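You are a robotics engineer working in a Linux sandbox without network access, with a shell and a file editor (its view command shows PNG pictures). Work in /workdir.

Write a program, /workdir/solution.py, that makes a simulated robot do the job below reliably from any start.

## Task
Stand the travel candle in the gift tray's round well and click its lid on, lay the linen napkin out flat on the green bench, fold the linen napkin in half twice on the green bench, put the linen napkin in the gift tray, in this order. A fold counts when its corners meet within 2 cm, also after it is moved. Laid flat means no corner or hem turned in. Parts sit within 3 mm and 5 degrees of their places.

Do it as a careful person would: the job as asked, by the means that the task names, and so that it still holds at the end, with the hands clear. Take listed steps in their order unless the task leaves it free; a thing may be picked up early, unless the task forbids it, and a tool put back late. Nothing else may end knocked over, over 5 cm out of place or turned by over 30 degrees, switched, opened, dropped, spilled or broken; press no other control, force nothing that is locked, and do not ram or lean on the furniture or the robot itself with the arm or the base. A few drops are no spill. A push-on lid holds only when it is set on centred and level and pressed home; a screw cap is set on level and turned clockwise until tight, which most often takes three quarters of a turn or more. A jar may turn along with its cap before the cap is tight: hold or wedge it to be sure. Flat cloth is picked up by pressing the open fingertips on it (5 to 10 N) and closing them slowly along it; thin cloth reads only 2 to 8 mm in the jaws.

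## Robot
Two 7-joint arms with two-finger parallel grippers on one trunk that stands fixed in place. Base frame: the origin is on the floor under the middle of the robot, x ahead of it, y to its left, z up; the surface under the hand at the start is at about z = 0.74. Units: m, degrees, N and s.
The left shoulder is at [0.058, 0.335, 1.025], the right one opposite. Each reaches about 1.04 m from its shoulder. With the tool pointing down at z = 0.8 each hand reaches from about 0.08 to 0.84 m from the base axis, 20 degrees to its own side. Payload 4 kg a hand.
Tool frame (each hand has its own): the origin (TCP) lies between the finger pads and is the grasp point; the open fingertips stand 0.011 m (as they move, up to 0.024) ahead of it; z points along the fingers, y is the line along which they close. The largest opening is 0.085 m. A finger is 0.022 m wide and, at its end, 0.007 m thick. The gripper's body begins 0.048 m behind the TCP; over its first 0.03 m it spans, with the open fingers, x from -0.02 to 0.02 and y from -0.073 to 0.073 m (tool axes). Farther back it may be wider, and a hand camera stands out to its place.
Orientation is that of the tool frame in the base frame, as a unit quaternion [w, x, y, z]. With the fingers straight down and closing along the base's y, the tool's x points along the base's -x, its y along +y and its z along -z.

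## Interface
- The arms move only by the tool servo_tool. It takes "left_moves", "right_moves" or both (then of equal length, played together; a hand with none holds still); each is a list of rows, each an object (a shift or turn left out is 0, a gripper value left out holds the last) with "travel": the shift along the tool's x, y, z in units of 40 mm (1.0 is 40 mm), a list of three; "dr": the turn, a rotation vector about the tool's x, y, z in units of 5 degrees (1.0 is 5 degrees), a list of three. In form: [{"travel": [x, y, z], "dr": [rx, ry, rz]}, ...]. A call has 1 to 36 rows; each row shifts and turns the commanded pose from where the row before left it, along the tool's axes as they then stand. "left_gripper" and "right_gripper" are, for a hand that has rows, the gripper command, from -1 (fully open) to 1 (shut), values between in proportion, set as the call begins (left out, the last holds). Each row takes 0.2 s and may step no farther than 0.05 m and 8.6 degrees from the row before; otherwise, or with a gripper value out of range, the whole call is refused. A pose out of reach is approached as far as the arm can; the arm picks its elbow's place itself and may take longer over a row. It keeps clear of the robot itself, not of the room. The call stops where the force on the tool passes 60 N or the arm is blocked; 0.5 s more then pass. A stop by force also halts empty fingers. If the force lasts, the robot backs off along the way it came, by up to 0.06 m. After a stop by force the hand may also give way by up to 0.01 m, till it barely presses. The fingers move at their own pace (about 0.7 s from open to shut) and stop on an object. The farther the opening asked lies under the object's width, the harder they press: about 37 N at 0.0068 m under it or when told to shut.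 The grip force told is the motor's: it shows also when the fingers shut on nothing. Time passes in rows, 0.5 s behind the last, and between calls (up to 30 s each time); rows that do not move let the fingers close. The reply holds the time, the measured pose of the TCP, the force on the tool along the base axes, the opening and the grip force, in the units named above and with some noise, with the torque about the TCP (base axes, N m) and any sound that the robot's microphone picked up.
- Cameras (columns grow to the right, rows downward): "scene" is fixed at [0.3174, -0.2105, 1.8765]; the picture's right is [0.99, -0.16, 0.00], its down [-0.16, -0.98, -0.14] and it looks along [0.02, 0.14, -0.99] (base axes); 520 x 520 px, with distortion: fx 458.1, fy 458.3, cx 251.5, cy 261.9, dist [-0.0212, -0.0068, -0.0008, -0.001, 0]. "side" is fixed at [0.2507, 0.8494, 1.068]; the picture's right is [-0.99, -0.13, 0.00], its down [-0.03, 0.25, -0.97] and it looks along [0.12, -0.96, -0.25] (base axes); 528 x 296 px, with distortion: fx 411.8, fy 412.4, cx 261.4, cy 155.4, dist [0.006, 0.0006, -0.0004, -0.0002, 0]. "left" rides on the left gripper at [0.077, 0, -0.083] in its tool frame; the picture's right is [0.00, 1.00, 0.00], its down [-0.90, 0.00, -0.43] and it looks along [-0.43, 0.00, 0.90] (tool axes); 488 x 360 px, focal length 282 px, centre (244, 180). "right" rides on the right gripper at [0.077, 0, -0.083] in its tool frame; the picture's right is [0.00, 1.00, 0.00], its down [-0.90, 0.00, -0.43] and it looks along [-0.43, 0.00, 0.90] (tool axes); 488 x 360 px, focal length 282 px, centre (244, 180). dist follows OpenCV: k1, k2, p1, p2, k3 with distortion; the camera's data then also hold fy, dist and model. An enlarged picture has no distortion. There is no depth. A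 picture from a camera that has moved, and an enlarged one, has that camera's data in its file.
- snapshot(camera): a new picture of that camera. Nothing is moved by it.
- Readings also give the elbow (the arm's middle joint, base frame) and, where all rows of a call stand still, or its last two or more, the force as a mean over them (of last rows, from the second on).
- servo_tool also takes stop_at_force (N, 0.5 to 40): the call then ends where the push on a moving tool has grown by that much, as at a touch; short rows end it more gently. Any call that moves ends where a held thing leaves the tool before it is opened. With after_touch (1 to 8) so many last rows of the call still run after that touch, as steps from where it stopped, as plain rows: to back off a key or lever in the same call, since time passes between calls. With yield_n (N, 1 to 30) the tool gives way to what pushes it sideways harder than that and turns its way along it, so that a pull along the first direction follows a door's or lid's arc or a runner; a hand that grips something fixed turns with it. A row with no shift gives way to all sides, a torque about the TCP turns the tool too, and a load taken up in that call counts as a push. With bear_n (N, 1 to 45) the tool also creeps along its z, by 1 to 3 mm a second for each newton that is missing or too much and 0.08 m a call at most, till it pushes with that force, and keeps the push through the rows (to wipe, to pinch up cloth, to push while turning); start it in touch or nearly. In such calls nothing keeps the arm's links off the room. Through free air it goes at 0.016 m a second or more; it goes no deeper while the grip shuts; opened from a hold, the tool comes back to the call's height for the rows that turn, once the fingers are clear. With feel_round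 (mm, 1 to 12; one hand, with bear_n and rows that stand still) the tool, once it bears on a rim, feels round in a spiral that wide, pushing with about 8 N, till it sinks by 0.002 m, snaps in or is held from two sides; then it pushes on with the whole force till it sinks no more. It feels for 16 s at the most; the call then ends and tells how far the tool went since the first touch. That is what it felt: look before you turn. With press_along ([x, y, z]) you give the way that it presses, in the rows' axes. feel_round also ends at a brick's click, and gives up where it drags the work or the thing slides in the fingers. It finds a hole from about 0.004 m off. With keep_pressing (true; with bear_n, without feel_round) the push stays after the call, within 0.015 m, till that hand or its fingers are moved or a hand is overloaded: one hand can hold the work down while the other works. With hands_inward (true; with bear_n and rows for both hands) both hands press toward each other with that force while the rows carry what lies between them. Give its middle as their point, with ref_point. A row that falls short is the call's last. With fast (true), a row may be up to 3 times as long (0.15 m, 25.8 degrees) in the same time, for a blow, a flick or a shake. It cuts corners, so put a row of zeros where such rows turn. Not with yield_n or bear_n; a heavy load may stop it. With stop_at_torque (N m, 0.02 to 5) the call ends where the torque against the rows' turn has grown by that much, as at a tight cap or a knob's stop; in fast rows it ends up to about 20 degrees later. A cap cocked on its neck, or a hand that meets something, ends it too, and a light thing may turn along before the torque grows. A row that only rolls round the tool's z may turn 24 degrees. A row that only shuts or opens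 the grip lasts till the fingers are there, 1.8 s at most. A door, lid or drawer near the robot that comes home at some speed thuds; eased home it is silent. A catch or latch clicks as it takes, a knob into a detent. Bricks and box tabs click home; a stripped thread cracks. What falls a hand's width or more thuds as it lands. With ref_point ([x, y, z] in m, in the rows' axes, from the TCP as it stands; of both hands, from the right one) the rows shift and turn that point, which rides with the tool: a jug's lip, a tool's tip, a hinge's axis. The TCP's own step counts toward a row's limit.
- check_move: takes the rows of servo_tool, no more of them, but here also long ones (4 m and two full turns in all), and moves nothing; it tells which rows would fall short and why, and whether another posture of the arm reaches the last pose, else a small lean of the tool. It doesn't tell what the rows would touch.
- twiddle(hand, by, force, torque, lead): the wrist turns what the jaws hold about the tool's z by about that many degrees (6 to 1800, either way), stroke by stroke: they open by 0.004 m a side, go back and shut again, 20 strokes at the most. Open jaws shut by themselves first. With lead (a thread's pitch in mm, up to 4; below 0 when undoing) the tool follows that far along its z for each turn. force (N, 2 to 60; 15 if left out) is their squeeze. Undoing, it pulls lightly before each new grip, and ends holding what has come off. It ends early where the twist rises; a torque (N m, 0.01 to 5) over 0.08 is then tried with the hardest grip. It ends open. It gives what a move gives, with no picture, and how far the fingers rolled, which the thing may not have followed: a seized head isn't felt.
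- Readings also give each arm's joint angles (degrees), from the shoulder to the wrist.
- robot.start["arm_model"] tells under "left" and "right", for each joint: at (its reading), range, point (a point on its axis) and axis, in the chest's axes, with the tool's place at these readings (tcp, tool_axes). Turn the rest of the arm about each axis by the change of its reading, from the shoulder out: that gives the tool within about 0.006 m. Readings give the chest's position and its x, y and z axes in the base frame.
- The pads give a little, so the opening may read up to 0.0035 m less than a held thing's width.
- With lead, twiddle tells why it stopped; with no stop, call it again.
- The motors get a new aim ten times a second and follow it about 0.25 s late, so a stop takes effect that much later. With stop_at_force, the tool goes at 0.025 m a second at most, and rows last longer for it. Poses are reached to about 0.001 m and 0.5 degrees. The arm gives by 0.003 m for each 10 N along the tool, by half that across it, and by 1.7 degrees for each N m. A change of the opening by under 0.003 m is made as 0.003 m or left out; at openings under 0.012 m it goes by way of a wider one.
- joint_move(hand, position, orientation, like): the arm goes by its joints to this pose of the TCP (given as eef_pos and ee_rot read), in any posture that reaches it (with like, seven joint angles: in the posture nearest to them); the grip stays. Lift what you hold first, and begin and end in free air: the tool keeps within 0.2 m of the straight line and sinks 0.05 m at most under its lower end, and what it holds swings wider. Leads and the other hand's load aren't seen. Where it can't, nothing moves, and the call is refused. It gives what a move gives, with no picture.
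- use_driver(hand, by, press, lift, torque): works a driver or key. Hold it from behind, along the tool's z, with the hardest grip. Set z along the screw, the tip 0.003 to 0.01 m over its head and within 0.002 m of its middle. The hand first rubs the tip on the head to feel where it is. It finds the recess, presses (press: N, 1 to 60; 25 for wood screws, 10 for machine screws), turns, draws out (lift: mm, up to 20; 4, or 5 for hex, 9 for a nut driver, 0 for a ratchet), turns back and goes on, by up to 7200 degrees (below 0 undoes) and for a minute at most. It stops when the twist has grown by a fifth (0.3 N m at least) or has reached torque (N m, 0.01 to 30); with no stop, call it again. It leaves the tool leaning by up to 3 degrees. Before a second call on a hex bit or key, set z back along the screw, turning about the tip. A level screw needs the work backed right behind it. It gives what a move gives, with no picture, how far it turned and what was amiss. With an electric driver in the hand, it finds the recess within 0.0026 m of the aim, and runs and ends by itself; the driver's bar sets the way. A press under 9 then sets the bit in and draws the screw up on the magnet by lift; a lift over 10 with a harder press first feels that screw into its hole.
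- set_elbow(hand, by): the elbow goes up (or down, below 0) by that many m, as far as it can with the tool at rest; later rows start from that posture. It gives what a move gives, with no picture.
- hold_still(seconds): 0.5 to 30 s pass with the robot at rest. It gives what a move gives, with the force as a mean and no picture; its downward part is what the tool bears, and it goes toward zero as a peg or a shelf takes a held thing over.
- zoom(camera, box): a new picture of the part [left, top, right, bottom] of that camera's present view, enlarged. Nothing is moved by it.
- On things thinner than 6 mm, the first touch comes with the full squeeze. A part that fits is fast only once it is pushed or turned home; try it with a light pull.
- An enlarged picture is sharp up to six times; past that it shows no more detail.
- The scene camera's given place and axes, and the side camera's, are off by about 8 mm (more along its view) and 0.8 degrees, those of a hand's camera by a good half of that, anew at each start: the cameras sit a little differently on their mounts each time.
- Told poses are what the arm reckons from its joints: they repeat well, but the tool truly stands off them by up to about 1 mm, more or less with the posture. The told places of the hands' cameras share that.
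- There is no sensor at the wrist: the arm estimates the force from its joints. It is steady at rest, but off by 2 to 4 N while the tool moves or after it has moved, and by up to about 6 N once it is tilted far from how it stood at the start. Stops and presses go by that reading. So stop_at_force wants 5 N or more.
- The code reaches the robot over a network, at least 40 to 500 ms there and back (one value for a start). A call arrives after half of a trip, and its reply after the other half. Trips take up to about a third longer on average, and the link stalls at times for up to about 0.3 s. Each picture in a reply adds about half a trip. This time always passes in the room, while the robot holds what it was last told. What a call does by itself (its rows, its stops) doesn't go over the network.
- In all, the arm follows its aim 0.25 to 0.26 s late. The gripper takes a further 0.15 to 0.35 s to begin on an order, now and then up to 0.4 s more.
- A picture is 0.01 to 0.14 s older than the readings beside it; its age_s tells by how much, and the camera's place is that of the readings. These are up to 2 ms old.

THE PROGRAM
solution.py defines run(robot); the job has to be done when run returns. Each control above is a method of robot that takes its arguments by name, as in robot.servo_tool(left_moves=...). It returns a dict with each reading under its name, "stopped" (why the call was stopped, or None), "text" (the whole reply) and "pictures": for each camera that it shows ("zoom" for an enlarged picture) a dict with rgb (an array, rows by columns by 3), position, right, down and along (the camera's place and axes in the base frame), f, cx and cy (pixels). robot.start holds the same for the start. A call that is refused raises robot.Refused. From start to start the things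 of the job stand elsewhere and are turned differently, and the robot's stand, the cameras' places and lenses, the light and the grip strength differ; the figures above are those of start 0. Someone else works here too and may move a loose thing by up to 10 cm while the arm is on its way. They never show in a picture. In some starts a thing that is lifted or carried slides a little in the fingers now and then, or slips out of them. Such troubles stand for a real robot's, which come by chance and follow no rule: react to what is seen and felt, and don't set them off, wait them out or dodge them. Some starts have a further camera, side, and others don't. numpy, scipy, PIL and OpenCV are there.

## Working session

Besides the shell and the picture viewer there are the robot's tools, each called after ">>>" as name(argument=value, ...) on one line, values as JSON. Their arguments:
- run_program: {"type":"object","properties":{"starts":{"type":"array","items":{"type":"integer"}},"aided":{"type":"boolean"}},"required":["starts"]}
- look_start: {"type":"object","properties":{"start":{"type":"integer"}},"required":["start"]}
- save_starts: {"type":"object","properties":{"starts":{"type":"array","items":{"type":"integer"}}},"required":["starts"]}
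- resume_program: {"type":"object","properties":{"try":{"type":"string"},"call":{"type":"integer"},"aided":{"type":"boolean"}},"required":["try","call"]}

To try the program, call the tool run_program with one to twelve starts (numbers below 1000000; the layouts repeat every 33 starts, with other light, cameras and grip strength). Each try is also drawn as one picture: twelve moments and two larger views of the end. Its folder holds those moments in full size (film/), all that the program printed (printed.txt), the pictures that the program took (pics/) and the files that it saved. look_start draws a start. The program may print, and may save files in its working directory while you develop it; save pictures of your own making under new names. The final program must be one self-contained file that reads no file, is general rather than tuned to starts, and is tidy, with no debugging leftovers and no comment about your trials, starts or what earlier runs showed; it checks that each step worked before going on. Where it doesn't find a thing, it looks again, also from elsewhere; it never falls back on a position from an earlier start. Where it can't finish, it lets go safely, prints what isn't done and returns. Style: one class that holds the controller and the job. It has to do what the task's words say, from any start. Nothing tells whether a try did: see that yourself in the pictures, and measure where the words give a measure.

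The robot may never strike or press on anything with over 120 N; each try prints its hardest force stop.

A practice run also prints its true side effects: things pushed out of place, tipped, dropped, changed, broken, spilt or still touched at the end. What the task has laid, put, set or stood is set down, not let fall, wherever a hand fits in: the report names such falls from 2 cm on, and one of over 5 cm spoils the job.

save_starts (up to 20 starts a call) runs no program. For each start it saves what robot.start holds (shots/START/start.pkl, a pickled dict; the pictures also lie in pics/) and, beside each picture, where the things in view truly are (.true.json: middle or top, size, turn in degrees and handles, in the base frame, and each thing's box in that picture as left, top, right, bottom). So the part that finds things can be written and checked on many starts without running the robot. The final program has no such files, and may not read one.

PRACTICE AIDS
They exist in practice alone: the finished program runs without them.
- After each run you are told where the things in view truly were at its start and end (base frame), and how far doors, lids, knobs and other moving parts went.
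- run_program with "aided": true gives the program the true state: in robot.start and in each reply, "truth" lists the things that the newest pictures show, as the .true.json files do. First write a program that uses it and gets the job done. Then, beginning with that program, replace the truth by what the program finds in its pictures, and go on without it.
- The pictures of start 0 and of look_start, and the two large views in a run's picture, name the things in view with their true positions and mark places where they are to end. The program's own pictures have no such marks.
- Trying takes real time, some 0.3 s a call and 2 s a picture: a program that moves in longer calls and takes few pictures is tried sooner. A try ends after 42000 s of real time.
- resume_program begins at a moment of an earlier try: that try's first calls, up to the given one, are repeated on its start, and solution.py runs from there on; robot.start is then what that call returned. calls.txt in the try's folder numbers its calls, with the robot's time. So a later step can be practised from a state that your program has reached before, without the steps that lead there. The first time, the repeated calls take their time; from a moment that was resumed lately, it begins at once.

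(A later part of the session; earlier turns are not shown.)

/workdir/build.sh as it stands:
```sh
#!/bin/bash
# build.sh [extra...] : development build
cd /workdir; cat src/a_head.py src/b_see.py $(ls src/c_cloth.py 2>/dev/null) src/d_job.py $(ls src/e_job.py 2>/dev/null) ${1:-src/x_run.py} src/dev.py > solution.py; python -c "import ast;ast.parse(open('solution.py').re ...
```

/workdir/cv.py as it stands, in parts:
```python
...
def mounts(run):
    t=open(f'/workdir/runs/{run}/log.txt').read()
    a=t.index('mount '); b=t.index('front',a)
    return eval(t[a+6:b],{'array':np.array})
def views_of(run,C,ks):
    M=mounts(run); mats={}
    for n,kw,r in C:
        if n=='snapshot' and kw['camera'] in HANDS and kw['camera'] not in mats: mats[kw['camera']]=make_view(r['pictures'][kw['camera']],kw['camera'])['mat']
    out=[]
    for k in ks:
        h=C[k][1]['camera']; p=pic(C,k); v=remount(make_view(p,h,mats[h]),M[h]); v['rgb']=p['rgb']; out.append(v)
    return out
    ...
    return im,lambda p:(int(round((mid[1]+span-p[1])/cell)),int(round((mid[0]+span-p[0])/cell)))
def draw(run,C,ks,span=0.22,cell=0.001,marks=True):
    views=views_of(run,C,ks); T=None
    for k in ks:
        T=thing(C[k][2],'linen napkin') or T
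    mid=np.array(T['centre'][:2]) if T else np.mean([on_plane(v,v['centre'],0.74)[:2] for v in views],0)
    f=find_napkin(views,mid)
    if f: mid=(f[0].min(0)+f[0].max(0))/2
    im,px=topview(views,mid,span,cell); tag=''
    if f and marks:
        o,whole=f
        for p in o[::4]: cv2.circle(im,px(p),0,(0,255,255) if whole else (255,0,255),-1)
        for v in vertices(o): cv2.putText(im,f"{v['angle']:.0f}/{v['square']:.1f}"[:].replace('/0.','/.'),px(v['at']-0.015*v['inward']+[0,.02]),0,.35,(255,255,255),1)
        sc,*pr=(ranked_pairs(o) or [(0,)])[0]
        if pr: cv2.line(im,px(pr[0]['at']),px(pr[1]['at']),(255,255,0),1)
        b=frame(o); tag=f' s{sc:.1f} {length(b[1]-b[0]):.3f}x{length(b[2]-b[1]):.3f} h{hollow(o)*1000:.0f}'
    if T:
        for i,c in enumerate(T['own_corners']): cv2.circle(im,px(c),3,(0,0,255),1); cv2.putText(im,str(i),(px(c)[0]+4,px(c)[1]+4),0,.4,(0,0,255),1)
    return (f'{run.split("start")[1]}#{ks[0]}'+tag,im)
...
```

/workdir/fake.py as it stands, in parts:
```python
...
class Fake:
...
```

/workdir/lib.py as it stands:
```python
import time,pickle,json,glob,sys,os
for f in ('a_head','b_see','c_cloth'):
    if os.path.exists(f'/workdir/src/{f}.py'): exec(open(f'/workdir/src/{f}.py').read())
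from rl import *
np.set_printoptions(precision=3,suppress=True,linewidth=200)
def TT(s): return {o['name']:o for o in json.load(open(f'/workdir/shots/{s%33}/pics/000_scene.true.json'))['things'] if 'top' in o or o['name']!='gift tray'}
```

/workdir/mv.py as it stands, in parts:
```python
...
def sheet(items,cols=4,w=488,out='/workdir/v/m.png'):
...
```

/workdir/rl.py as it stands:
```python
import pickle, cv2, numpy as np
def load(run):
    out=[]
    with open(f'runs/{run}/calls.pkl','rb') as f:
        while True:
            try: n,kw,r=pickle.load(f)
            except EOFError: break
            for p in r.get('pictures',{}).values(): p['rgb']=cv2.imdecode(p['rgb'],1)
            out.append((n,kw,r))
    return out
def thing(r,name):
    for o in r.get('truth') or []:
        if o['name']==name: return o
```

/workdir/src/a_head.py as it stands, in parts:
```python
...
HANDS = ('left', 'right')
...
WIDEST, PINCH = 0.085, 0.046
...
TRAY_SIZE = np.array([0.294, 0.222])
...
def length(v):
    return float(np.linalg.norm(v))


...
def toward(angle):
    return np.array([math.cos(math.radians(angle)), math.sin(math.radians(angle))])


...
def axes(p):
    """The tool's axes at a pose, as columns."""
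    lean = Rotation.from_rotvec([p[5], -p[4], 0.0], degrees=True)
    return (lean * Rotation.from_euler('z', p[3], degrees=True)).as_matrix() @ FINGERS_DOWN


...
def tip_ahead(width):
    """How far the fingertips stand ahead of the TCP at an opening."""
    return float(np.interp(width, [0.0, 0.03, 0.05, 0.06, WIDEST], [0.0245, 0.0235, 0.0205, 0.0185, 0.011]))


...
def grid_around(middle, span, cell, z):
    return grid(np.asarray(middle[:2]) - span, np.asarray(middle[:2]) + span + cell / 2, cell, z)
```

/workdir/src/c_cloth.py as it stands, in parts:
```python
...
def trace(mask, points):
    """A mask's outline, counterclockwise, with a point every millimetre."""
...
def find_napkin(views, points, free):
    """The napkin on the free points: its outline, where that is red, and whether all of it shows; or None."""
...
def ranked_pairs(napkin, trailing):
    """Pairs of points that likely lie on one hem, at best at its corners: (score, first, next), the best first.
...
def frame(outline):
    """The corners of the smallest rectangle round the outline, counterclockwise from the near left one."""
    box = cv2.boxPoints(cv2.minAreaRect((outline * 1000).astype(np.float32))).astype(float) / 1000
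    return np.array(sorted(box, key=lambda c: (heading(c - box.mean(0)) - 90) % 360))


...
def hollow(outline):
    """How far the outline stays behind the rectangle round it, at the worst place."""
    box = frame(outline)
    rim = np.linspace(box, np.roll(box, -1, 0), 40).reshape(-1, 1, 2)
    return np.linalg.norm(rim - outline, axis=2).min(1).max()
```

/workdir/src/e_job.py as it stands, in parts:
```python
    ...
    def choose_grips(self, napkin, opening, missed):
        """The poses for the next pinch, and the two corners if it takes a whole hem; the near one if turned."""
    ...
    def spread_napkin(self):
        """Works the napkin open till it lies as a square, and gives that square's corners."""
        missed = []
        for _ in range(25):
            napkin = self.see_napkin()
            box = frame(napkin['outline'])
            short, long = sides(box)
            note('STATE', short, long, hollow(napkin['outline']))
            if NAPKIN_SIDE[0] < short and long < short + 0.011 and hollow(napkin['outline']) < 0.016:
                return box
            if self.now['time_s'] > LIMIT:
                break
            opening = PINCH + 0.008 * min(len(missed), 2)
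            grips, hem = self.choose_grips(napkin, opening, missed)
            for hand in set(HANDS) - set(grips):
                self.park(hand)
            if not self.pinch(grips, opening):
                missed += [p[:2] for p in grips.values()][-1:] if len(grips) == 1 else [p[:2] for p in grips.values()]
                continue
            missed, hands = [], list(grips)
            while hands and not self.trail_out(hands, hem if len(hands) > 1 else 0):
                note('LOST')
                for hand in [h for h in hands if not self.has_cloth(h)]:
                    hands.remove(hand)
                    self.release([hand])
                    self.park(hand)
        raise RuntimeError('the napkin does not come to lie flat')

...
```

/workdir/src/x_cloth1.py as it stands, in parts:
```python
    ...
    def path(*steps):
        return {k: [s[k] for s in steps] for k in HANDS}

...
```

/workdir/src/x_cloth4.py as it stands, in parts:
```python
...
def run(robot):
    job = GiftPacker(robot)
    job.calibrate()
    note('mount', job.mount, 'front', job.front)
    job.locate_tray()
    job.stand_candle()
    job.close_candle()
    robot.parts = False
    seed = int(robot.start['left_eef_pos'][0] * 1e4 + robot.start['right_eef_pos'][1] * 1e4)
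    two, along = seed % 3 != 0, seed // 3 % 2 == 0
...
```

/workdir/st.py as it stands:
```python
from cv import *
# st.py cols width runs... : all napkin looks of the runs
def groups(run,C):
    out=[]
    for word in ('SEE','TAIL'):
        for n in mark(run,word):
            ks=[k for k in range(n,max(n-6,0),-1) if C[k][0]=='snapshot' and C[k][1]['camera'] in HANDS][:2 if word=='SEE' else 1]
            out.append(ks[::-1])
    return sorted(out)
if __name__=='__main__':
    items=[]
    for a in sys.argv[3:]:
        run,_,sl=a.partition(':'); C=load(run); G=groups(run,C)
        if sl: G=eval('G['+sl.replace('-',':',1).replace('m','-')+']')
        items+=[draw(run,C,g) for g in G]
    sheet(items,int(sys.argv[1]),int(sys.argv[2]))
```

```bash
cd /workdir; python - <<'E'
s=open('src/e_job.py').read()
s=s.replace("missed += [p[:2] for p in grips.values()][-1:] if len(grips) == 1 else [p[:2] for p in grips.values()]","missed += [p[:2] for p in grips.values()]")
open('src/e_job.py','w').write(s)
s=open('cv.py').read()
s=s.replace("f=find_napkin(views,mid)\n    if f: mid=(f[0].min(0)+f[0].max(0))/2","f=napkin_of(run,C,ks,views,mid)\n    if f: mid=(f['outline'].min(0)+f['outline'].max(0))/2")
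s=s.replace("o,whole=f\n","o,whole=f['outline'],f['whole']\n")
s=s.replace("""        sc,*pr=(ranked_pairs(o) or [(0,)])[0]
        if pr: cv2.line(im,px(pr[0]['at']),px(pr[1]['at']),(255,255,0),1)
        b=frame(o); tag=f' s{sc:.1f} {length(b[1]-b[0]):.3f}x{length(b[2]-b[1]):.3f} h{hollow(o)*1000:.0f}'
""","""        b=frame(o); tag=f' {length(b[1]-b[0]):.3f}x{length(b[2]-b[1]):.3f} h{hollow(o)*1000:.0f}'
        if callable(marks): tag+=marks(f,im,px)
        else:
            for k in range(ks[-1]+1,len(C)):
                n,kw,r=C[k]
                if n=='snapshot': break
                if any(kw.get(h+'_gripper')==1 for h in HANDS):
                    for h in HANDS:
                        if kw.get(h+'_gripper')==1:
                            b=C[k-1][2]; q=b[h+'_ee_rot']; R=Rotation.from_quat(q[1:]+q[:1]).as_matrix(); op=b[h+'_width']
                            feet(im,px,np.array(b[h+'_eef_pos']),R,op,h,r[h+'_width']>0.0005); tag+=f" {r[h+'_width']*1e3:.1f}"
                    break
""")
s=s.replace("def draw(","""def feet(im,px,at,R,op,h,ok=True):
    tip=at+R[:,2]*tip_ahead(op)
    for sg in (-1,1):
        c=tip+sg*R[:,1]*(op/2+0.0035)
        cv2.polylines(im,[np.array([px(c+a*0.011*R[:,0]+d*0.0035*R[:,1]) for a,d in ((1,1),(1,-1),(-1,-1),(-1,1))])],True,(255,0,0) if not ok else (255,255,0) if h=='left' else (0,255,0),2)
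def napkin_of(run,C,ks,views,mid):
    pts=grid_around(mid,0.4,0.0015,0.742); free=np.ones(pts.shape[:2],bool)
    t=open(f'/workdir/runs/{run}/log.txt').read(); ls=[l for l in t.split('\\n') if ' well ' in l and ' at ' in l]
    if ls:
        w=np.array(eval(ls[-1].split('well')[1])); free=(np.abs(pts[...,:2]-w-[0.111,0])-TRAY_SIZE/2).max(-1)>0.012
    return find_napkin(views,pts,free)
def draw(""")
open('cv.py','w').write(s)
E
./build.sh src/x_cloth4.py
cat > ch.py <<'E'
# ch.py cols w run:calls/... : what choose_grips would pick on recorded looks (laid given after @)
from cv import *
from st import groups
from fake import G,Fake
items=[]
for a in sys.argv[3:]:
    run,spec=a.split(':'); C=load(run); Gs=groups(run,C)
    t=open(f'runs/{run}/log.txt').read(); front=float(t[t.index('front',t.index('mount '))+6:].split()[0])
    w=np.array(eval([l for l in t.split('\n') if ' well ' in l and ' at ' in l][-1].split('well')[1]))
    for s in spec.split(','):
        k,_,laid=s.partition('@'); g=[g for g in Gs if g[0]>=int(k)][0]
        job=G['GiftPacker'](Fake(C[0][2])); job.front=front; job.tray=w+[.111,0]; job.tray_axis=np.array([-1.,0]); job.laid=int(laid) if laid else None
        def m(f,im,px):
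            t0=time.time(); gr,hem=job.choose_grips(f,PINCH,[])
            for h,p in gr.items(): feet(im,px,p[:3],axes(p),PINCH,h)
            print(a,k,{h:p.round(2)[3:] for h,p in gr.items()},hem,round(time.time()-t0,1))
            return f' hem{hem}'
        items.append(draw(run,C,g,marks=m))
sheet(items,int(sys.argv[1]),int(sys.argv[2]))
E
python ch.py 6 320 009_start0:120 009_start16:93,111@1,139@-1,169@1 009_start30:77,89,106@1,134@-1 009_start10:99,116@1,145@1,174@1,191@1 009_start4:93,111@1,128@1,157@1,174@1,192@1 009_start2:170,188@1,204@1 009_start6:119@1 2>&1 | sed 's/009_start\([0-9]*\):[^ ]*/\1/' | paste - - | cut -c1-200
```

```text
    CHOICE 1.4401 0.4597 0	0 120 {'left': array([113.23,   0.  ,   0.  ]), 'right': array([-291.77,    0.  ,    0.  ])} 0 1.7
    CHOICE 2.5781 1.835 0	16 93 {'left': array([74.88,  0.26,  0.97]), 'right': array([-285.12,    6.26,   23.17])} 0 0.3
    CHOICE 5.1914 4.4412 -1	16 111 {'left': array([111.77,   0.  ,   0.  ]), 'right': array([-248.23,    0.  ,    0.  ])} -1 0.2
    CHOICE 5.6099 4.914 1	16 139 {'left': array([94.7,  0. ,  0. ]), 'right': array([-265.3,    0. ,    0. ])} 1 0.1
    CHOICE 5.0256 3.8404 0	16 169 {'left': array([178.38,   0.  ,   0.  ]), 'right': array([-159.12,   25.23,    9.62])} 0 0.5
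    CHOICE 1.9976 0.2524 0	30 77 {'left': array([165.71,   0.  ,   0.  ]), 'right': array([-126.79,   26.35,   35.24])} 0 1.7
    CHOICE 1.7139 0.9563 0	30 89 {'left': array([230.53,   0.  ,   0.  ]), 'right': array([-129.47,    0.  ,    0.  ])} 0 0.2
    CHOICE 5.6728 4.9665 -1	30 106 {'left': array([86.49,  0.  ,  0.  ]), 'right': array([-273.51,    0.  ,    0.  ])} -1 0.2
    CHOICE 6.2223 5.5147 1	30 134 {'left': array([90.69,  0.  ,  0.  ]), 'right': array([-269.31,    0.  ,    0.  ])} 1 0.2
    CHOICE 1.2929 0.1831 0	10 99 {'left': array([107.93,   4.93, -15.22]), 'right': array([-274.57,    0.  ,    0.  ])} 0 0.8
    CHOICE 4.1006 3.2628 0	10 116 {'left': array([136.41,   0.  ,   0.  ]), 'right': array([-156.09,    0.  ,    0.  ])} 0 0.3
    CHOICE 4.2797 3.5277 0	10 145 {'left': array([121.22,   0.  ,   0.  ]), 'right': array([-238.78,    0.  ,    0.  ])} 0 0.2
    CHOICE 4.074 3.1343 -1	10 174 {'left': array([190.83,   0.  ,   0.  ]), 'right': array([-169.17,    0.  ,    0.  ])} -1 0.2
    CHOICE 4.0587 3.1735 0	10 191 {'left': array([191.34,   0.  ,   0.  ]), 'right': array([-168.66,    0.  ,    0.  ])} 0 0.2
    CHOICE 2.4814 1.6065 0	4 93 {'left': array([198.6,   0. ,   0. ]), 'right': array([-161.4,    0. ,    0. ])} 0 0.1
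    CHOICE 2.9163 2.1737 0	4 111 {'left': array([86.61,  0.  ,  0.  ]), 'right': array([-273.39,    0.  ,    0.  ])} 0 0.2
    CHOICE 4.493 3.7845 0	4 128 {'left': array([105.19,   0.  ,   0.  ]), 'right': array([-254.81,    0.  ,    0.  ])} 0 0.2
    CHOICE 4.264 3.2668 0	4 157 {'left': array([186.73,   0.  ,   0.  ]), 'right': array([-173.27,    0.  ,    0.  ])} 0 0.3
    CHOICE 4.5539 3.8377 -1	4 174 {'left': array([86.32,  0.  ,  0.  ]), 'right': array([-273.68,    0.  ,    0.  ])} -1 0.2
    CHOICE 4.2318 3.5082 0	4 192 {'left': array([80.61,  0.  ,  0.  ]), 'right': array([-279.39,    0.  ,    0.  ])} 0 0.2
    CHOICE 2.034 1.094 0	2 170 {'left': array([187.42,   0.  ,   0.  ]), 'right': array([-172.58,    0.  ,    0.  ])} 0 0.2
    CHOICE 3.5529 2.3759 0	2 188 {'left': array([176.62,   0.  ,   0.  ]), 'right': array([-228.38,    0.  ,    0.  ])} 0 1.3
    CHOICE 4.4087 3.6565 0	2 204 {'left': array([88.78,  0.  ,  0.  ]), 'right': array([-271.22,    0.  ,    0.  ])} 0 0.3
    CHOICE 3.9776 2.5427 0	6 119 {'left': array([94.94,  0.  ,  0.  ]), 'right': array([-175.06,    0.  ,    0.  ])} 0 1.4
```

View /workdir/v/m.png

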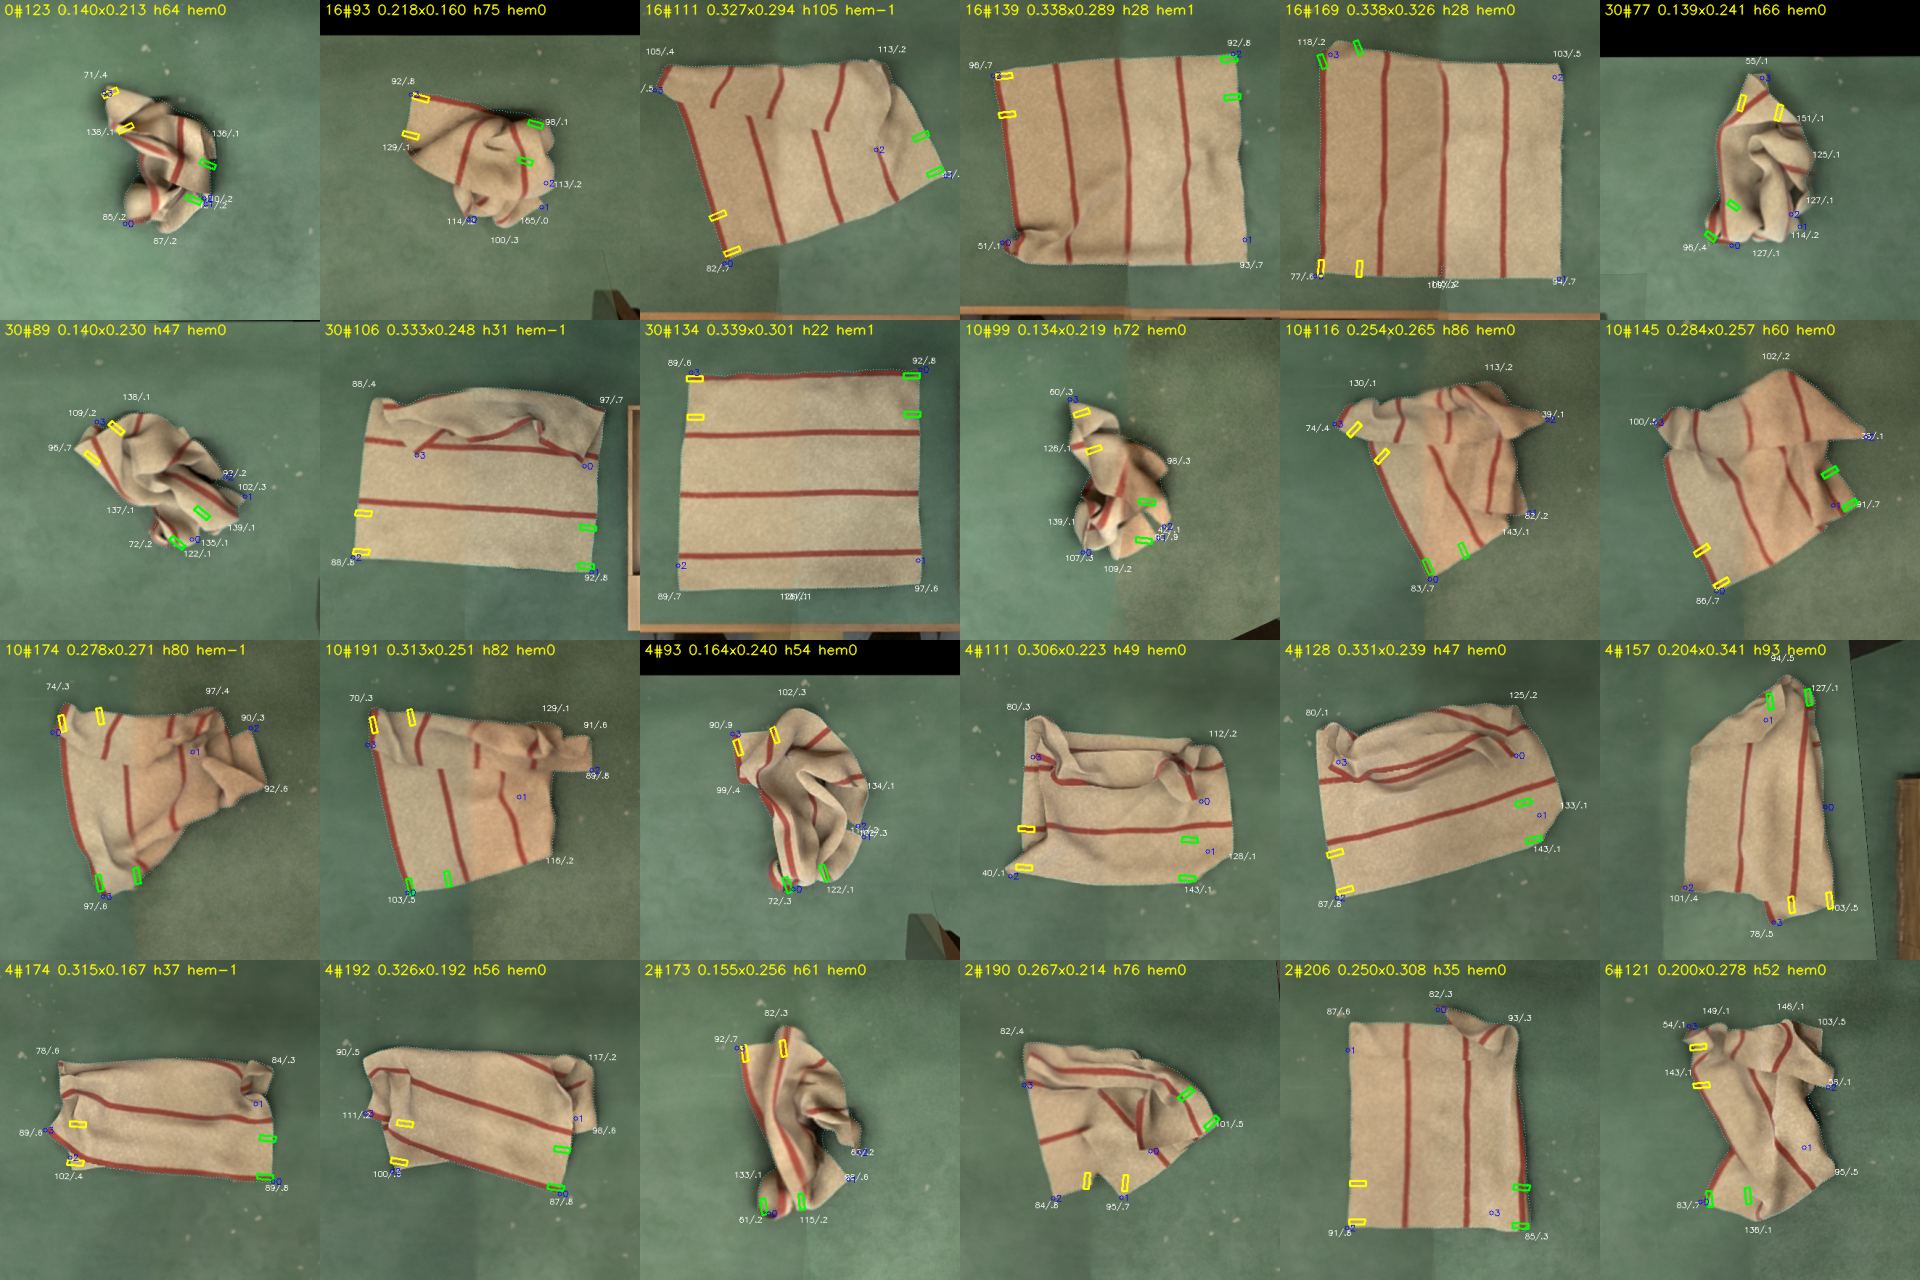

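```bash
cd /workdir; cat > /tmp/h.py <<'E'
import sys; sys.path.insert(0,'/workdir')
from cv import *
from st import groups
from fake import G,Fake,load
J=G['GiftPacker']
def outl(run,i):
    C=load(run); g=groups(run,C)[i]; v=views_of(run,C,g); return napkin_of(run,C,g,v,np.array(thing(C[g[0]][2],'linen napkin')['centre'][:2]))
def rect(c,a,b,t=0):
    pts=grid_around(c,.3,.0015,0); d=pts[...,:2]-c; o=trace((abs(d@toward(t))<a/2)&(abs(d@toward(t+90))<b/2),pts); return {'outline':o,'red':np.zeros(len(o),bool),'whole':True}
base=[outl('008_start28',0),outl('009_start16',1),outl('009_start16',3),rect((.55,0),.32,.32)]
def cal(s): s.front=0.3; s.well=np.array([.4,-.4]); s.tray=s.well+[.111,0]; s.tray_axis=np.array([-1.,0])
J.calibrate=cal
for n in ('locate_tray','stand_candle','close_candle'): setattr(J,n,lambda s:None)
J.see_napkin=lambda s:seq.pop(0); J.look=lambda s,h:None
Fake.thing=lambda s,n:None
st=load('008_start2')[0][2]
for d in range(6):
    st=dict(st,left_eef_pos=[0.45+d*1e-4+1e-6,.2,1.0],right_eef_pos=[.45,-.2,1.0])
    seed=int(st['left_eef_pos'][0] * 1e4 + st['right_eef_pos'][1] * 1e4)
    seq=(base if d==0 else base[-1:])+[rect((.6,0),.32,.16,25 if seed%3 else 90),rect((.6,-.08),.16,.16)]
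    G['_run'](Fake(st))
E
python /tmp/h.py 2>&1 | tail -50 | cut -c1-150 | paste - - -
```

```text
    mount {'left': array([0., 0., 0., 0., 0., 0.]), 'right': array([0., 0., 0., 0., 0., 0.])} front 0.3	    VARIANT two True along False tray [0.511, -0.4] [-1.0, 0.0]	    STATE 0.1463 0.2415 0.0622
    CHOICE 1.6868 -0.5132 None	    STATE 0.2939 0.3267 0.1053	    CHOICE 5.1914 4.4412 -1
    half 0.1771	    STATE 0.2894 0.3379 0.0275	    CHOICE 4.8961 4.2011 0
    half 0.1712	    STATE 0.318 0.318 0.0011	    FLAT 0.318 None
    FOLD1 [0.1592, 0.3191] 0.0016 None	    FOLD2 [0.159, 0.159] 0.0011 None	    DONE None
    mount {'left': array([0., 0., 0., 0., 0., 0.]), 'right': array([0., 0., 0., 0., 0., 0.])} front 0.3	    VARIANT two True along False tray [0.511, -0.4] [-1.0, 0.0]	    STATE 0.318 0.318 0.0011
    FLAT 0.318 None	    FOLD1 [0.1592, 0.3191] 0.0016 None	    FOLD2 [0.159, 0.159] 0.0011 None
    DONE None	    mount {'left': array([0., 0., 0., 0., 0., 0.]), 'right': array([0., 0., 0., 0., 0., 0.])} front 0.3	    VARIANT two False along True tray [0.511, -0.4] [-1.0, 0.0]
    STATE 0.318 0.318 0.0011	    FLAT 0.318 None	    FOLD1 [0.159, 0.318] 0.0011 None
    FOLD2 [0.159, 0.159] 0.0011 None	    DONE None	    mount {'left': array([0., 0., 0., 0., 0., 0.]), 'right': array([0., 0., 0., 0., 0., 0.])} front 0.3
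    VARIANT two True along True tray [0.511, -0.4] [-1.0, 0.0]	    STATE 0.318 0.318 0.0011	    FLAT 0.318 None
    FOLD1 [0.1592, 0.3191] 0.0016 None	    FOLD2 [0.159, 0.159] 0.0011 None	    DONE None
    mount {'left': array([0., 0., 0., 0., 0., 0.]), 'right': array([0., 0., 0., 0., 0., 0.])} front 0.3	    VARIANT two True along True tray [0.511, -0.4] [-1.0, 0.0]	    STATE 0.318 0.318 0.0011
    FLAT 0.318 None	    FOLD1 [0.1592, 0.3191] 0.0016 None	    FOLD2 [0.159, 0.159] 0.0011 None
    DONE None	    mount {'left': array([0., 0., 0., 0., 0., 0.]), 'right': array([0., 0., 0., 0., 0., 0.])} front 0.3	    VARIANT two False along False tray [0.511, -0.4] [-1.0, 0.0]
    STATE 0.318 0.318 0.0011	    FLAT 0.318 None	    FOLD1 [0.159, 0.318] 0.0011 None
    FOLD2 [0.159, 0.159] 0.0011 None	    DONE None	
```

>>> run_program(starts=[0,2,4,6,10,12,14,16,22,24,28,30], aided=true)

```text
start 0: the program ran to its end; ended at 743 s after 317 calls; force stops 0; side effects: none; picture: runs/011_start0/film.png
truly, at the start (base frame, m): travel candle middle [0.363, 0.326, 0.76], turned 180.0 degrees; travel candle lid middle [0.359, 0.156, 0.746], turned 144.0 degrees; linen napkin middle [0.574, 0.155, 0.767], its own corners [[0.489, 0.206, 0.744], [0.516, 0.095, 0.741], [0.524, 0.097, 0.741], [0.669, 0.235, 0.741]], 20% lying open; green bench top [0.594, -0.1, 0.74], turned -90.0 degrees; gift tray top [0.482, -0.435, 0.745], turned -90.0 degrees
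truly, at the end (base frame, m): travel candle middle [0.339, -0.435, 0.768], turned 178.0 degrees; travel candle lid middle [0.339, -0.435, 0.784], turned 94.0 degrees; linen napkin middle [0.481, -0.406, 0.763], its own corners [[0.478, -0.381, 0.776], [0.457, -0.275, 0.741], [0.485, -0.277, 0.741], [0.562, -0.364, 0.746]], 26% lying open; green bench top [0.594, -0.1, 0.74], turned -90.0 degrees; gift tray top [0.482, -0.435, 0.745], turned -90.0 degrees; gift tray middle [0.449, -0.435, 0.752], turned -90.0 degrees

start 2: the program ran to its end; ended at 630 s after 266 calls; force stops 0; side effects: none; picture: runs/011_start2/film.png
truly, at the start (base frame, m): travel candle middle [0.353, 0.21, 0.76], turned 171.0 degrees; travel candle lid middle [0.355, 0.299, 0.746], turned 153.0 degrees; linen napkin middle [0.499, 0.081, 0.761], its own corners [[0.392, 0.116, 0.741], [0.439, 0.006, 0.741], [0.476, -0.009, 0.757], [0.62, 0.16, 0.741]], 26% lying open; green bench top [0.544, -0.15, 0.74], turned -90.0 degrees; gift tray top [0.432, -0.485, 0.745], turned -90.0 degrees; gift tray middle [0.399, -0.485, 0.752], turned -90.0 degrees
truly, at the end (base frame, m): travel candle middle [0.287, -0.485, 0.768], turned 135.0 degrees; travel candle lid middle [0.287, -0.485, 0.784], turned 152.0 degrees; linen napkin middle [0.533, -0.003, 0.742], its own corners [[0.693, 0.163, 0.741], [0.696, -0.162, 0.742], [0.375, -0.173, 0.741], [0.374, 0.156, 0.753]], 94% lying open; green bench top [0.544, -0.15, 0.74], turned -90.0 degrees; gift tray top [0.431, -0.485, 0.745], turned -90.0 degrees
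Traceback (most recent call last):
  File "solution.py", line 1177, in run
    _run(r)
    ~~~~^^^
  File "solution.py", line 1059, in run
    box = job.spread_napkin()
  File "solution.py", line 988, in spread_napkin
    raise RuntimeError('the napkin does not come to lie flat')
RuntimeError: the napkin does not come to lie flat

start 4: the program ran to its end; ended at 627 s after 282 calls; force stops 0; side effects: none; picture: runs/011_start4/film.png
truly, at the start (base frame, m): travel candle middle [0.446, 0.29, 0.76], turned 139.0 degrees; travel candle lid middle [0.265, 0.137, 0.746], turned 127.0 degrees; linen napkin middle [0.51, 0.181, 0.761], its own corners [[0.397, 0.195, 0.741], [0.469, 0.098, 0.741], [0.484, 0.106, 0.747], [0.611, 0.279, 0.741]], 27% lying open; green bench top [0.544, -0.1, 0.74], turned -90.0 degrees; gift tray top [0.432, -0.435, 0.745], turned -90.0 degrees
truly, at the end (base frame, m): travel candle middle [0.289, -0.436, 0.768], turned 124.0 degrees; travel candle lid middle [0.289, -0.436, 0.784], turned 80.0 degrees; linen napkin middle [0.532, -0.012, 0.746], its own corners [[0.455, 0.079, 0.741], [0.425, 0.012, 0.746], [0.421, 0.007, 0.742], [0.481, 0.083, 0.741]], 29% lying open; green bench top [0.544, -0.1, 0.74], turned -90.0 degrees; gift tray top [0.432, -0.435, 0.745], turned -90.0 degrees; gift tray middle [0.399, -0.435, 0.752], turned -90.0 degrees
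Traceback (most recent call last):
  File "solution.py", line 1177, in run
    _run(r)
    ~~~~^^^
  File "solution.py", line 1059, in run
    box = job.spread_napkin()
  File "solution.py", line 988, in spread_napkin
    raise RuntimeError('the napkin does not come to lie flat')
RuntimeError: the napkin does not come to lie flat

start 6: the program ran to its end; ended at 630 s after 264 calls; force stops 0; side effects: none; picture: runs/011_start6/film.png
truly, at the start (base frame, m): travel candle middle [0.356, 0.125, 0.76], turned 0.0 degrees; travel candle lid middle [0.462, 0.41, 0.746], turned -117.0 degrees; linen napkin middle [0.587, 0.197, 0.764], its own corners [[0.507, 0.243, 0.741], [0.527, 0.138, 0.741], [0.529, 0.118, 0.756], [0.693, 0.272, 0.741]], 19% lying open; green bench top [0.644, -0.05, 0.74], turned -90.0 degrees; gift tray top [0.532, -0.385, 0.745], turned -90.0 degrees; gift tray middle [0.499, -0.385, 0.752], turned -90.0 degrees
truly, at the end (base frame, m): travel candle middle [0.385, -0.387, 0.768], turned -46.0 degrees; travel candle lid middle [0.385, -0.387, 0.784], turned -117.0 degrees; linen napkin middle [0.535, -0.001, 0.742], its own corners [[0.692, 0.169, 0.741], [0.691, -0.163, 0.741], [0.373, -0.171, 0.741], [0.376, 0.155, 0.749]], 95% lying open; green bench top [0.644, -0.05, 0.74], turned -90.0 degrees; gift tray top [0.53, -0.386, 0.745], turned -89.0 degrees; gift tray middle [0.497, -0.387, 0.752], turned -89.0 degrees
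Traceback (most recent call last):
  File "solution.py", line 1177, in run
    _run(r)
    ~~~~^^^
  File "solution.py", line 1059, in run
    box = job.spread_napkin()
  File "solution.py", line 988, in spread_napkin
    raise RuntimeError('the napkin does not come to lie flat')
RuntimeError: the napkin does not come to lie flat

start 10: the program ran to its end; ended at 543 s after 243 calls; force stops 0; side effects: none; picture: runs/011_start10/film.png
truly, at the start (base frame, m): travel candle middle [0.526, 0.217, 0.76], turned 51.0 degrees; travel candle lid middle [0.473, -0.074, 0.746], turned 43.0 degrees; linen napkin middle [0.704, 0.079, 0.765], its own corners [[0.615, 0.118, 0.763], [0.635, 0.014, 0.741], [0.651, 0.006, 0.741], [0.826, 0.136, 0.741]], 21% lying open; green bench top [0.694, -0.2, 0.74], turned -90.0 degrees; gift tray top [0.582, -0.535, 0.745], turned -90.0 degrees; gift tray middle [0.549, -0.535, 0.752], turned -90.0 degrees
truly, at the end (base frame, m): travel candle middle [0.438, -0.536, 0.768], turned 7.0 degrees; travel candle lid middle [0.438, -0.536, 0.784], turned -14.0 degrees; linen napkin middle [0.585, -0.491, 0.763], its own corners [[0.578, -0.345, 0.749], [0.62, -0.469, 0.746], [0.555, -0.476, 0.775], [0.527, -0.359, 0.747]], 26% lying open; green bench top [0.694, -0.2, 0.74], turned -90.0 degrees; gift tray top [0.582, -0.535, 0.745], turned -90.0 degrees; gift tray middle [0.549, -0.535, 0.752], turned -90.0 degrees

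start 12: the program ran to its end; ended at 676 s after 285 calls; force stops 0; side effects: none; picture: runs/011_start12/film.png
truly, at the start (base frame, m): travel candle middle [0.268, 0.21, 0.76], turned 13.0 degrees; travel candle lid middle [0.429, 0.365, 0.746], turned 50.0 degrees; linen napkin middle [0.504, 0.223, 0.762], its own corners [[0.413, 0.261, 0.746], [0.471, 0.149, 0.741], [0.48, 0.164, 0.761], [0.593, 0.337, 0.741]], 21% lying open; green bench top [0.544, -0.05, 0.74], turned -90.0 degrees; gift tray top [0.432, -0.385, 0.745], turned -90.0 degrees; gift tray middle [0.399, -0.385, 0.752], turned -90.0 degrees; short pink pillar candle middle [0.802, 0.517, 0.775], turned -75.0 degrees
truly, at the end (base frame, m): travel candle middle [0.288, -0.386, 0.768], turned -38.0 degrees; travel candle lid middle [0.287, -0.386, 0.785], turned 51.0 degrees; linen napkin middle [0.519, -0.045, 0.75], its own corners [[0.453, 0.085, 0.741], [0.413, -0.11, 0.746], [0.461, -0.076, 0.74], [0.464, 0.072, 0.741]], 34% lying open; green bench top [0.544, -0.05, 0.74], turned -90.0 degrees; gift tray top [0.432, -0.385, 0.745], turned -90.0 degrees; gift tray middle [0.399, -0.385, 0.752], turned -90.0 degrees
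Traceback (most recent call last):
  File "solution.py", line 1177, in run
    _run(r)
    ~~~~^^^
  File "solution.py", line 1059, in run
    box = job.spread_napkin()
  File "solution.py", line 988, in spread_napkin
    raise RuntimeError('the napkin does not come to lie flat')
RuntimeError: the napkin does not come to lie flat

start 14: the program ran to its end; ended at 657 s after 259 calls; force stops 0; side effects: none; picture: runs/011_start14/film.png
truly, at the start (base frame, m): travel candle middle [0.587, 0.342, 0.76], turned 126.0 degrees; travel candle lid middle [0.499, 0.113, 0.746], turned 3.0 degrees; linen napkin middle [0.715, 0.258, 0.761], its own corners [[0.608, 0.264, 0.741], [0.689, 0.188, 0.741], [0.697, 0.175, 0.765], [0.797, 0.393, 0.741]], 26% lying open; green bench top [0.744, -0.05, 0.74], turned -90.0 degrees; gift tray top [0.632, -0.385, 0.745], turned -90.0 degrees; gift tray middle [0.599, -0.385, 0.752], turned -90.0 degrees
truly, at the end (base frame, m): travel candle middle [0.489, -0.384, 0.768], turned 83.0 degrees; travel candle lid middle [0.489, -0.384, 0.784], turned -47.0 degrees; linen napkin middle [0.72, -0.01, 0.747], its own corners [[0.585, -0.174, 0.746], [0.791, -0.069, 0.748], [0.774, 0.144, 0.742], [0.601, 0.15, 0.745]], 57% lying open; green bench top [0.744, -0.05, 0.74], turned -90.0 degrees; gift tray top [0.632, -0.385, 0.745], turned -90.0 degrees; gift tray middle [0.599, -0.385, 0.752], turned -90.0 degrees
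Traceback (most recent call last):
  File "solution.py", line 1177, in run
    _run(r)
    ~~~~^^^
  File "solution.py", line 1059, in run
    box = job.spread_napkin()
  File "solution.py", line 988, in spread_napkin
    raise RuntimeError('the napkin does not come to lie flat')
RuntimeError: the napkin does not come to lie flat

start 16: the program ran to its end; ended at 621 s after 260 calls; force stops 0; side effects: none; picture: runs/011_start16/film.png
truly, at the start (base frame, m): travel candle middle [0.622, 0.247, 0.76], turned 171.0 degrees; travel candle lid middle [0.495, -0.01, 0.746], turned 18.0 degrees; linen napkin middle [0.701, 0.162, 0.763], its own corners [[0.622, 0.193, 0.748], [0.639, 0.092, 0.741], [0.672, 0.086, 0.741], [0.794, 0.272, 0.741]], 22% lying open; green bench top [0.744, -0.15, 0.74], turned -90.0 degrees; gift tray top [0.632, -0.485, 0.745], turned -90.0 degrees; gift tray middle [0.599, -0.485, 0.752], turned -90.0 degrees
truly, at the end (base frame, m): travel candle middle [0.489, -0.486, 0.768], turned 99.0 degrees; travel candle lid middle [0.489, -0.486, 0.784], turned -32.0 degrees; linen napkin middle [0.604, -0.001, 0.742], its own corners [[0.763, 0.166, 0.751], [0.767, -0.161, 0.741], [0.444, -0.167, 0.741], [0.445, 0.155, 0.741]], 92% lying open; green bench top [0.744, -0.15, 0.74], turned -90.0 degrees; gift tray top [0.632, -0.485, 0.745], turned -90.0 degrees
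Traceback (most recent call last):
  File "solution.py", line 1177, in run
    _run(r)
    ~~~~^^^
  File "solution.py", line 1059, in run
    box = job.spread_napkin()
  File "solution.py", line 988, in spread_napkin
    raise RuntimeError('the napkin does not come to lie flat')
RuntimeError: the napkin does not come to lie flat

start 22: the program ran to its end; ended at 689 s after 286 calls; force stops 0; side effects: none; picture: runs/011_start22/film.png
truly, at the start (base frame, m): travel candle middle [0.457, 0.263, 0.76], turned -142.0 degrees; travel candle lid middle [0.452, 0.182, 0.746], turned -170.0 degrees; linen napkin middle [0.622, 0.34, 0.762], its own corners [[0.515, 0.38, 0.748], [0.596, 0.271, 0.741], [0.602, 0.273, 0.756], [0.704, 0.453, 0.748]], 22% lying open; green bench top [0.694, 0.0, 0.74], turned -90.0 degrees; gift tray top [0.582, -0.335, 0.745], turned -90.0 degrees; gift tray middle [0.549, -0.335, 0.752], turned -90.0 degrees
truly, at the end (base frame, m): travel candle middle [0.439, -0.335, 0.768], turned -156.0 degrees; travel candle lid middle [0.439, -0.335, 0.784], turned 140.0 degrees; linen napkin middle [0.558, 0.039, 0.75], its own corners [[0.474, 0.07, 0.741], [0.623, 0.059, 0.742], [0.566, 0.182, 0.741], [0.48, 0.088, 0.746]], 29% lying open; green bench top [0.694, 0.0, 0.74], turned -90.0 degrees; gift tray top [0.582, -0.335, 0.745], turned -90.0 degrees; gift tray middle [0.549, -0.335, 0.752], turned -90.0 degrees
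Traceback (most recent call last):
  File "solution.py", line 1177, in run
    _run(r)
    ~~~~^^^
  File "solution.py", line 1059, in run
    box = job.spread_napkin()
  File "solution.py", line 988, in spread_napkin
    raise RuntimeError('the napkin does not come to lie flat')
RuntimeError: the napkin does not come to lie flat

start 24: the program ran to its end; ended at 739 s after 291 calls; force stops 0; side effects: none; picture: runs/011_start24/film.png
truly, at the start (base frame, m): travel candle middle [0.432, 0.262, 0.76], turned -105.0 degrees; travel candle lid middle [0.532, 0.031, 0.746], turned -14.0 degrees; linen napkin middle [0.639, 0.254, 0.764], its own corners [[0.529, 0.258, 0.741], [0.622, 0.187, 0.741], [0.62, 0.196, 0.783], [0.672, 0.385, 0.741]], 23% lying open; green bench top [0.694, 0.0, 0.74], turned -90.0 degrees; gift tray top [0.582, -0.335, 0.745], turned -90.0 degrees; gift tray middle [0.549, -0.335, 0.752], turned -90.0 degrees
truly, at the end (base frame, m): travel candle middle [0.439, -0.335, 0.768], turned -104.0 degrees; travel candle lid middle [0.439, -0.335, 0.784], turned -64.0 degrees; linen napkin middle [0.574, -0.302, 0.76], its own corners [[0.682, -0.359, 0.746], [0.53, -0.268, 0.746], [0.535, -0.146, 0.742], [0.516, -0.17, 0.755]], 24% lying open; green bench top [0.694, 0.0, 0.74], turned -90.0 degrees; gift tray top [0.582, -0.335, 0.745], turned -90.0 degrees; gift tray middle [0.549, -0.335, 0.752], turned -90.0 degrees

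start 28: the program ran to its end; ended at 664 s after 299 calls; force stops 0; side effects: none; picture: runs/011_start28/film.png
truly, at the start (base frame, m): travel candle middle [0.645, 0.188, 0.76], turned -52.0 degrees; travel candle lid middle [0.541, 0.301, 0.746], turned 0.0 degrees; linen napkin middle [0.802, 0.305, 0.761], its own corners [[0.704, 0.338, 0.744], [0.718, 0.245, 0.741], [0.767, 0.237, 0.775], [0.918, 0.377, 0.741]], 23% lying open; green bench top [0.794, 0.0, 0.74], turned -90.0 degrees; gift tray top [0.682, -0.335, 0.745], turned -90.0 degrees; gift tray middle [0.649, -0.335, 0.752], turned -90.0 degrees
truly, at the end (base frame, m): travel candle middle [0.539, -0.335, 0.768], turned -53.0 degrees; travel candle lid middle [0.539, -0.335, 0.784], turned 2.0 degrees; linen napkin middle [0.789, -0.021, 0.746], its own corners [[0.627, -0.167, 0.741], [0.84, -0.122, 0.75], [0.851, 0.108, 0.749], [0.693, 0.139, 0.741]], 63% lying open; green bench top [0.794, 0.0, 0.74], turned -90.0 degrees; gift tray top [0.682, -0.335, 0.745], turned -90.0 degrees; gift tray middle [0.649, -0.335, 0.752], turned -90.0 degrees
Traceback (most recent call last):
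  File "solution.py", line 1177, in run
    _run(r)
    ~~~~^^^
  File "solution.py", line 1059, in run
    box = job.spread_napkin()
  File "solution.py", line 988, in spread_napkin
    raise RuntimeError('the napkin does not come to lie flat')
RuntimeError: the napkin does not come to lie flat

start 30: the program ran to its end; ended at 632 s after 254 calls; force stops 0; side effects: none; picture: runs/011_start30/film.png
truly, at the start (base frame, m): travel candle middle [0.425, 0.055, 0.76], turned -83.0 degrees; travel candle lid middle [0.407, 0.188, 0.746], turned 82.0 degrees; linen napkin middle [0.664, 0.359, 0.761], its own corners [[0.571, 0.398, 0.741], [0.597, 0.304, 0.754], [0.614, 0.316, 0.756], [0.802, 0.356, 0.74]], 22% lying open; green bench top [0.694, 0.0, 0.74], turned -90.0 degrees; gift tray top [0.582, -0.335, 0.745], turned -90.0 degrees; gift tray middle [0.549, -0.335, 0.752], turned -90.0 degrees
truly, at the end (base frame, m): travel candle middle [0.439, -0.335, 0.768], turned -132.0 degrees; travel candle lid middle [0.439, -0.335, 0.784], turned 31.0 degrees; linen napkin middle [0.709, -0.03, 0.754], its own corners [[0.753, 0.082, 0.742], [0.587, -0.063, 0.741], [0.672, -0.091, 0.74], [0.669, -0.054, 0.777]], 28% lying open; green bench top [0.694, 0.0, 0.74], turned -90.0 degrees; gift tray top [0.582, -0.335, 0.745], turned -90.0 degrees; gift tray middle [0.549, -0.335, 0.752], turned -90.0 degrees
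Traceback (most recent call last):
  File "solution.py", line 1177, in run
    _run(r)
    ~~~~^^^
  File "solution.py", line 1059, in run
    box = job.spread_napkin()
  File "solution.py", line 988, in spread_napkin
    raise RuntimeError('the napkin does not come to lie flat')
RuntimeError: the napkin does not come to lie flat
```

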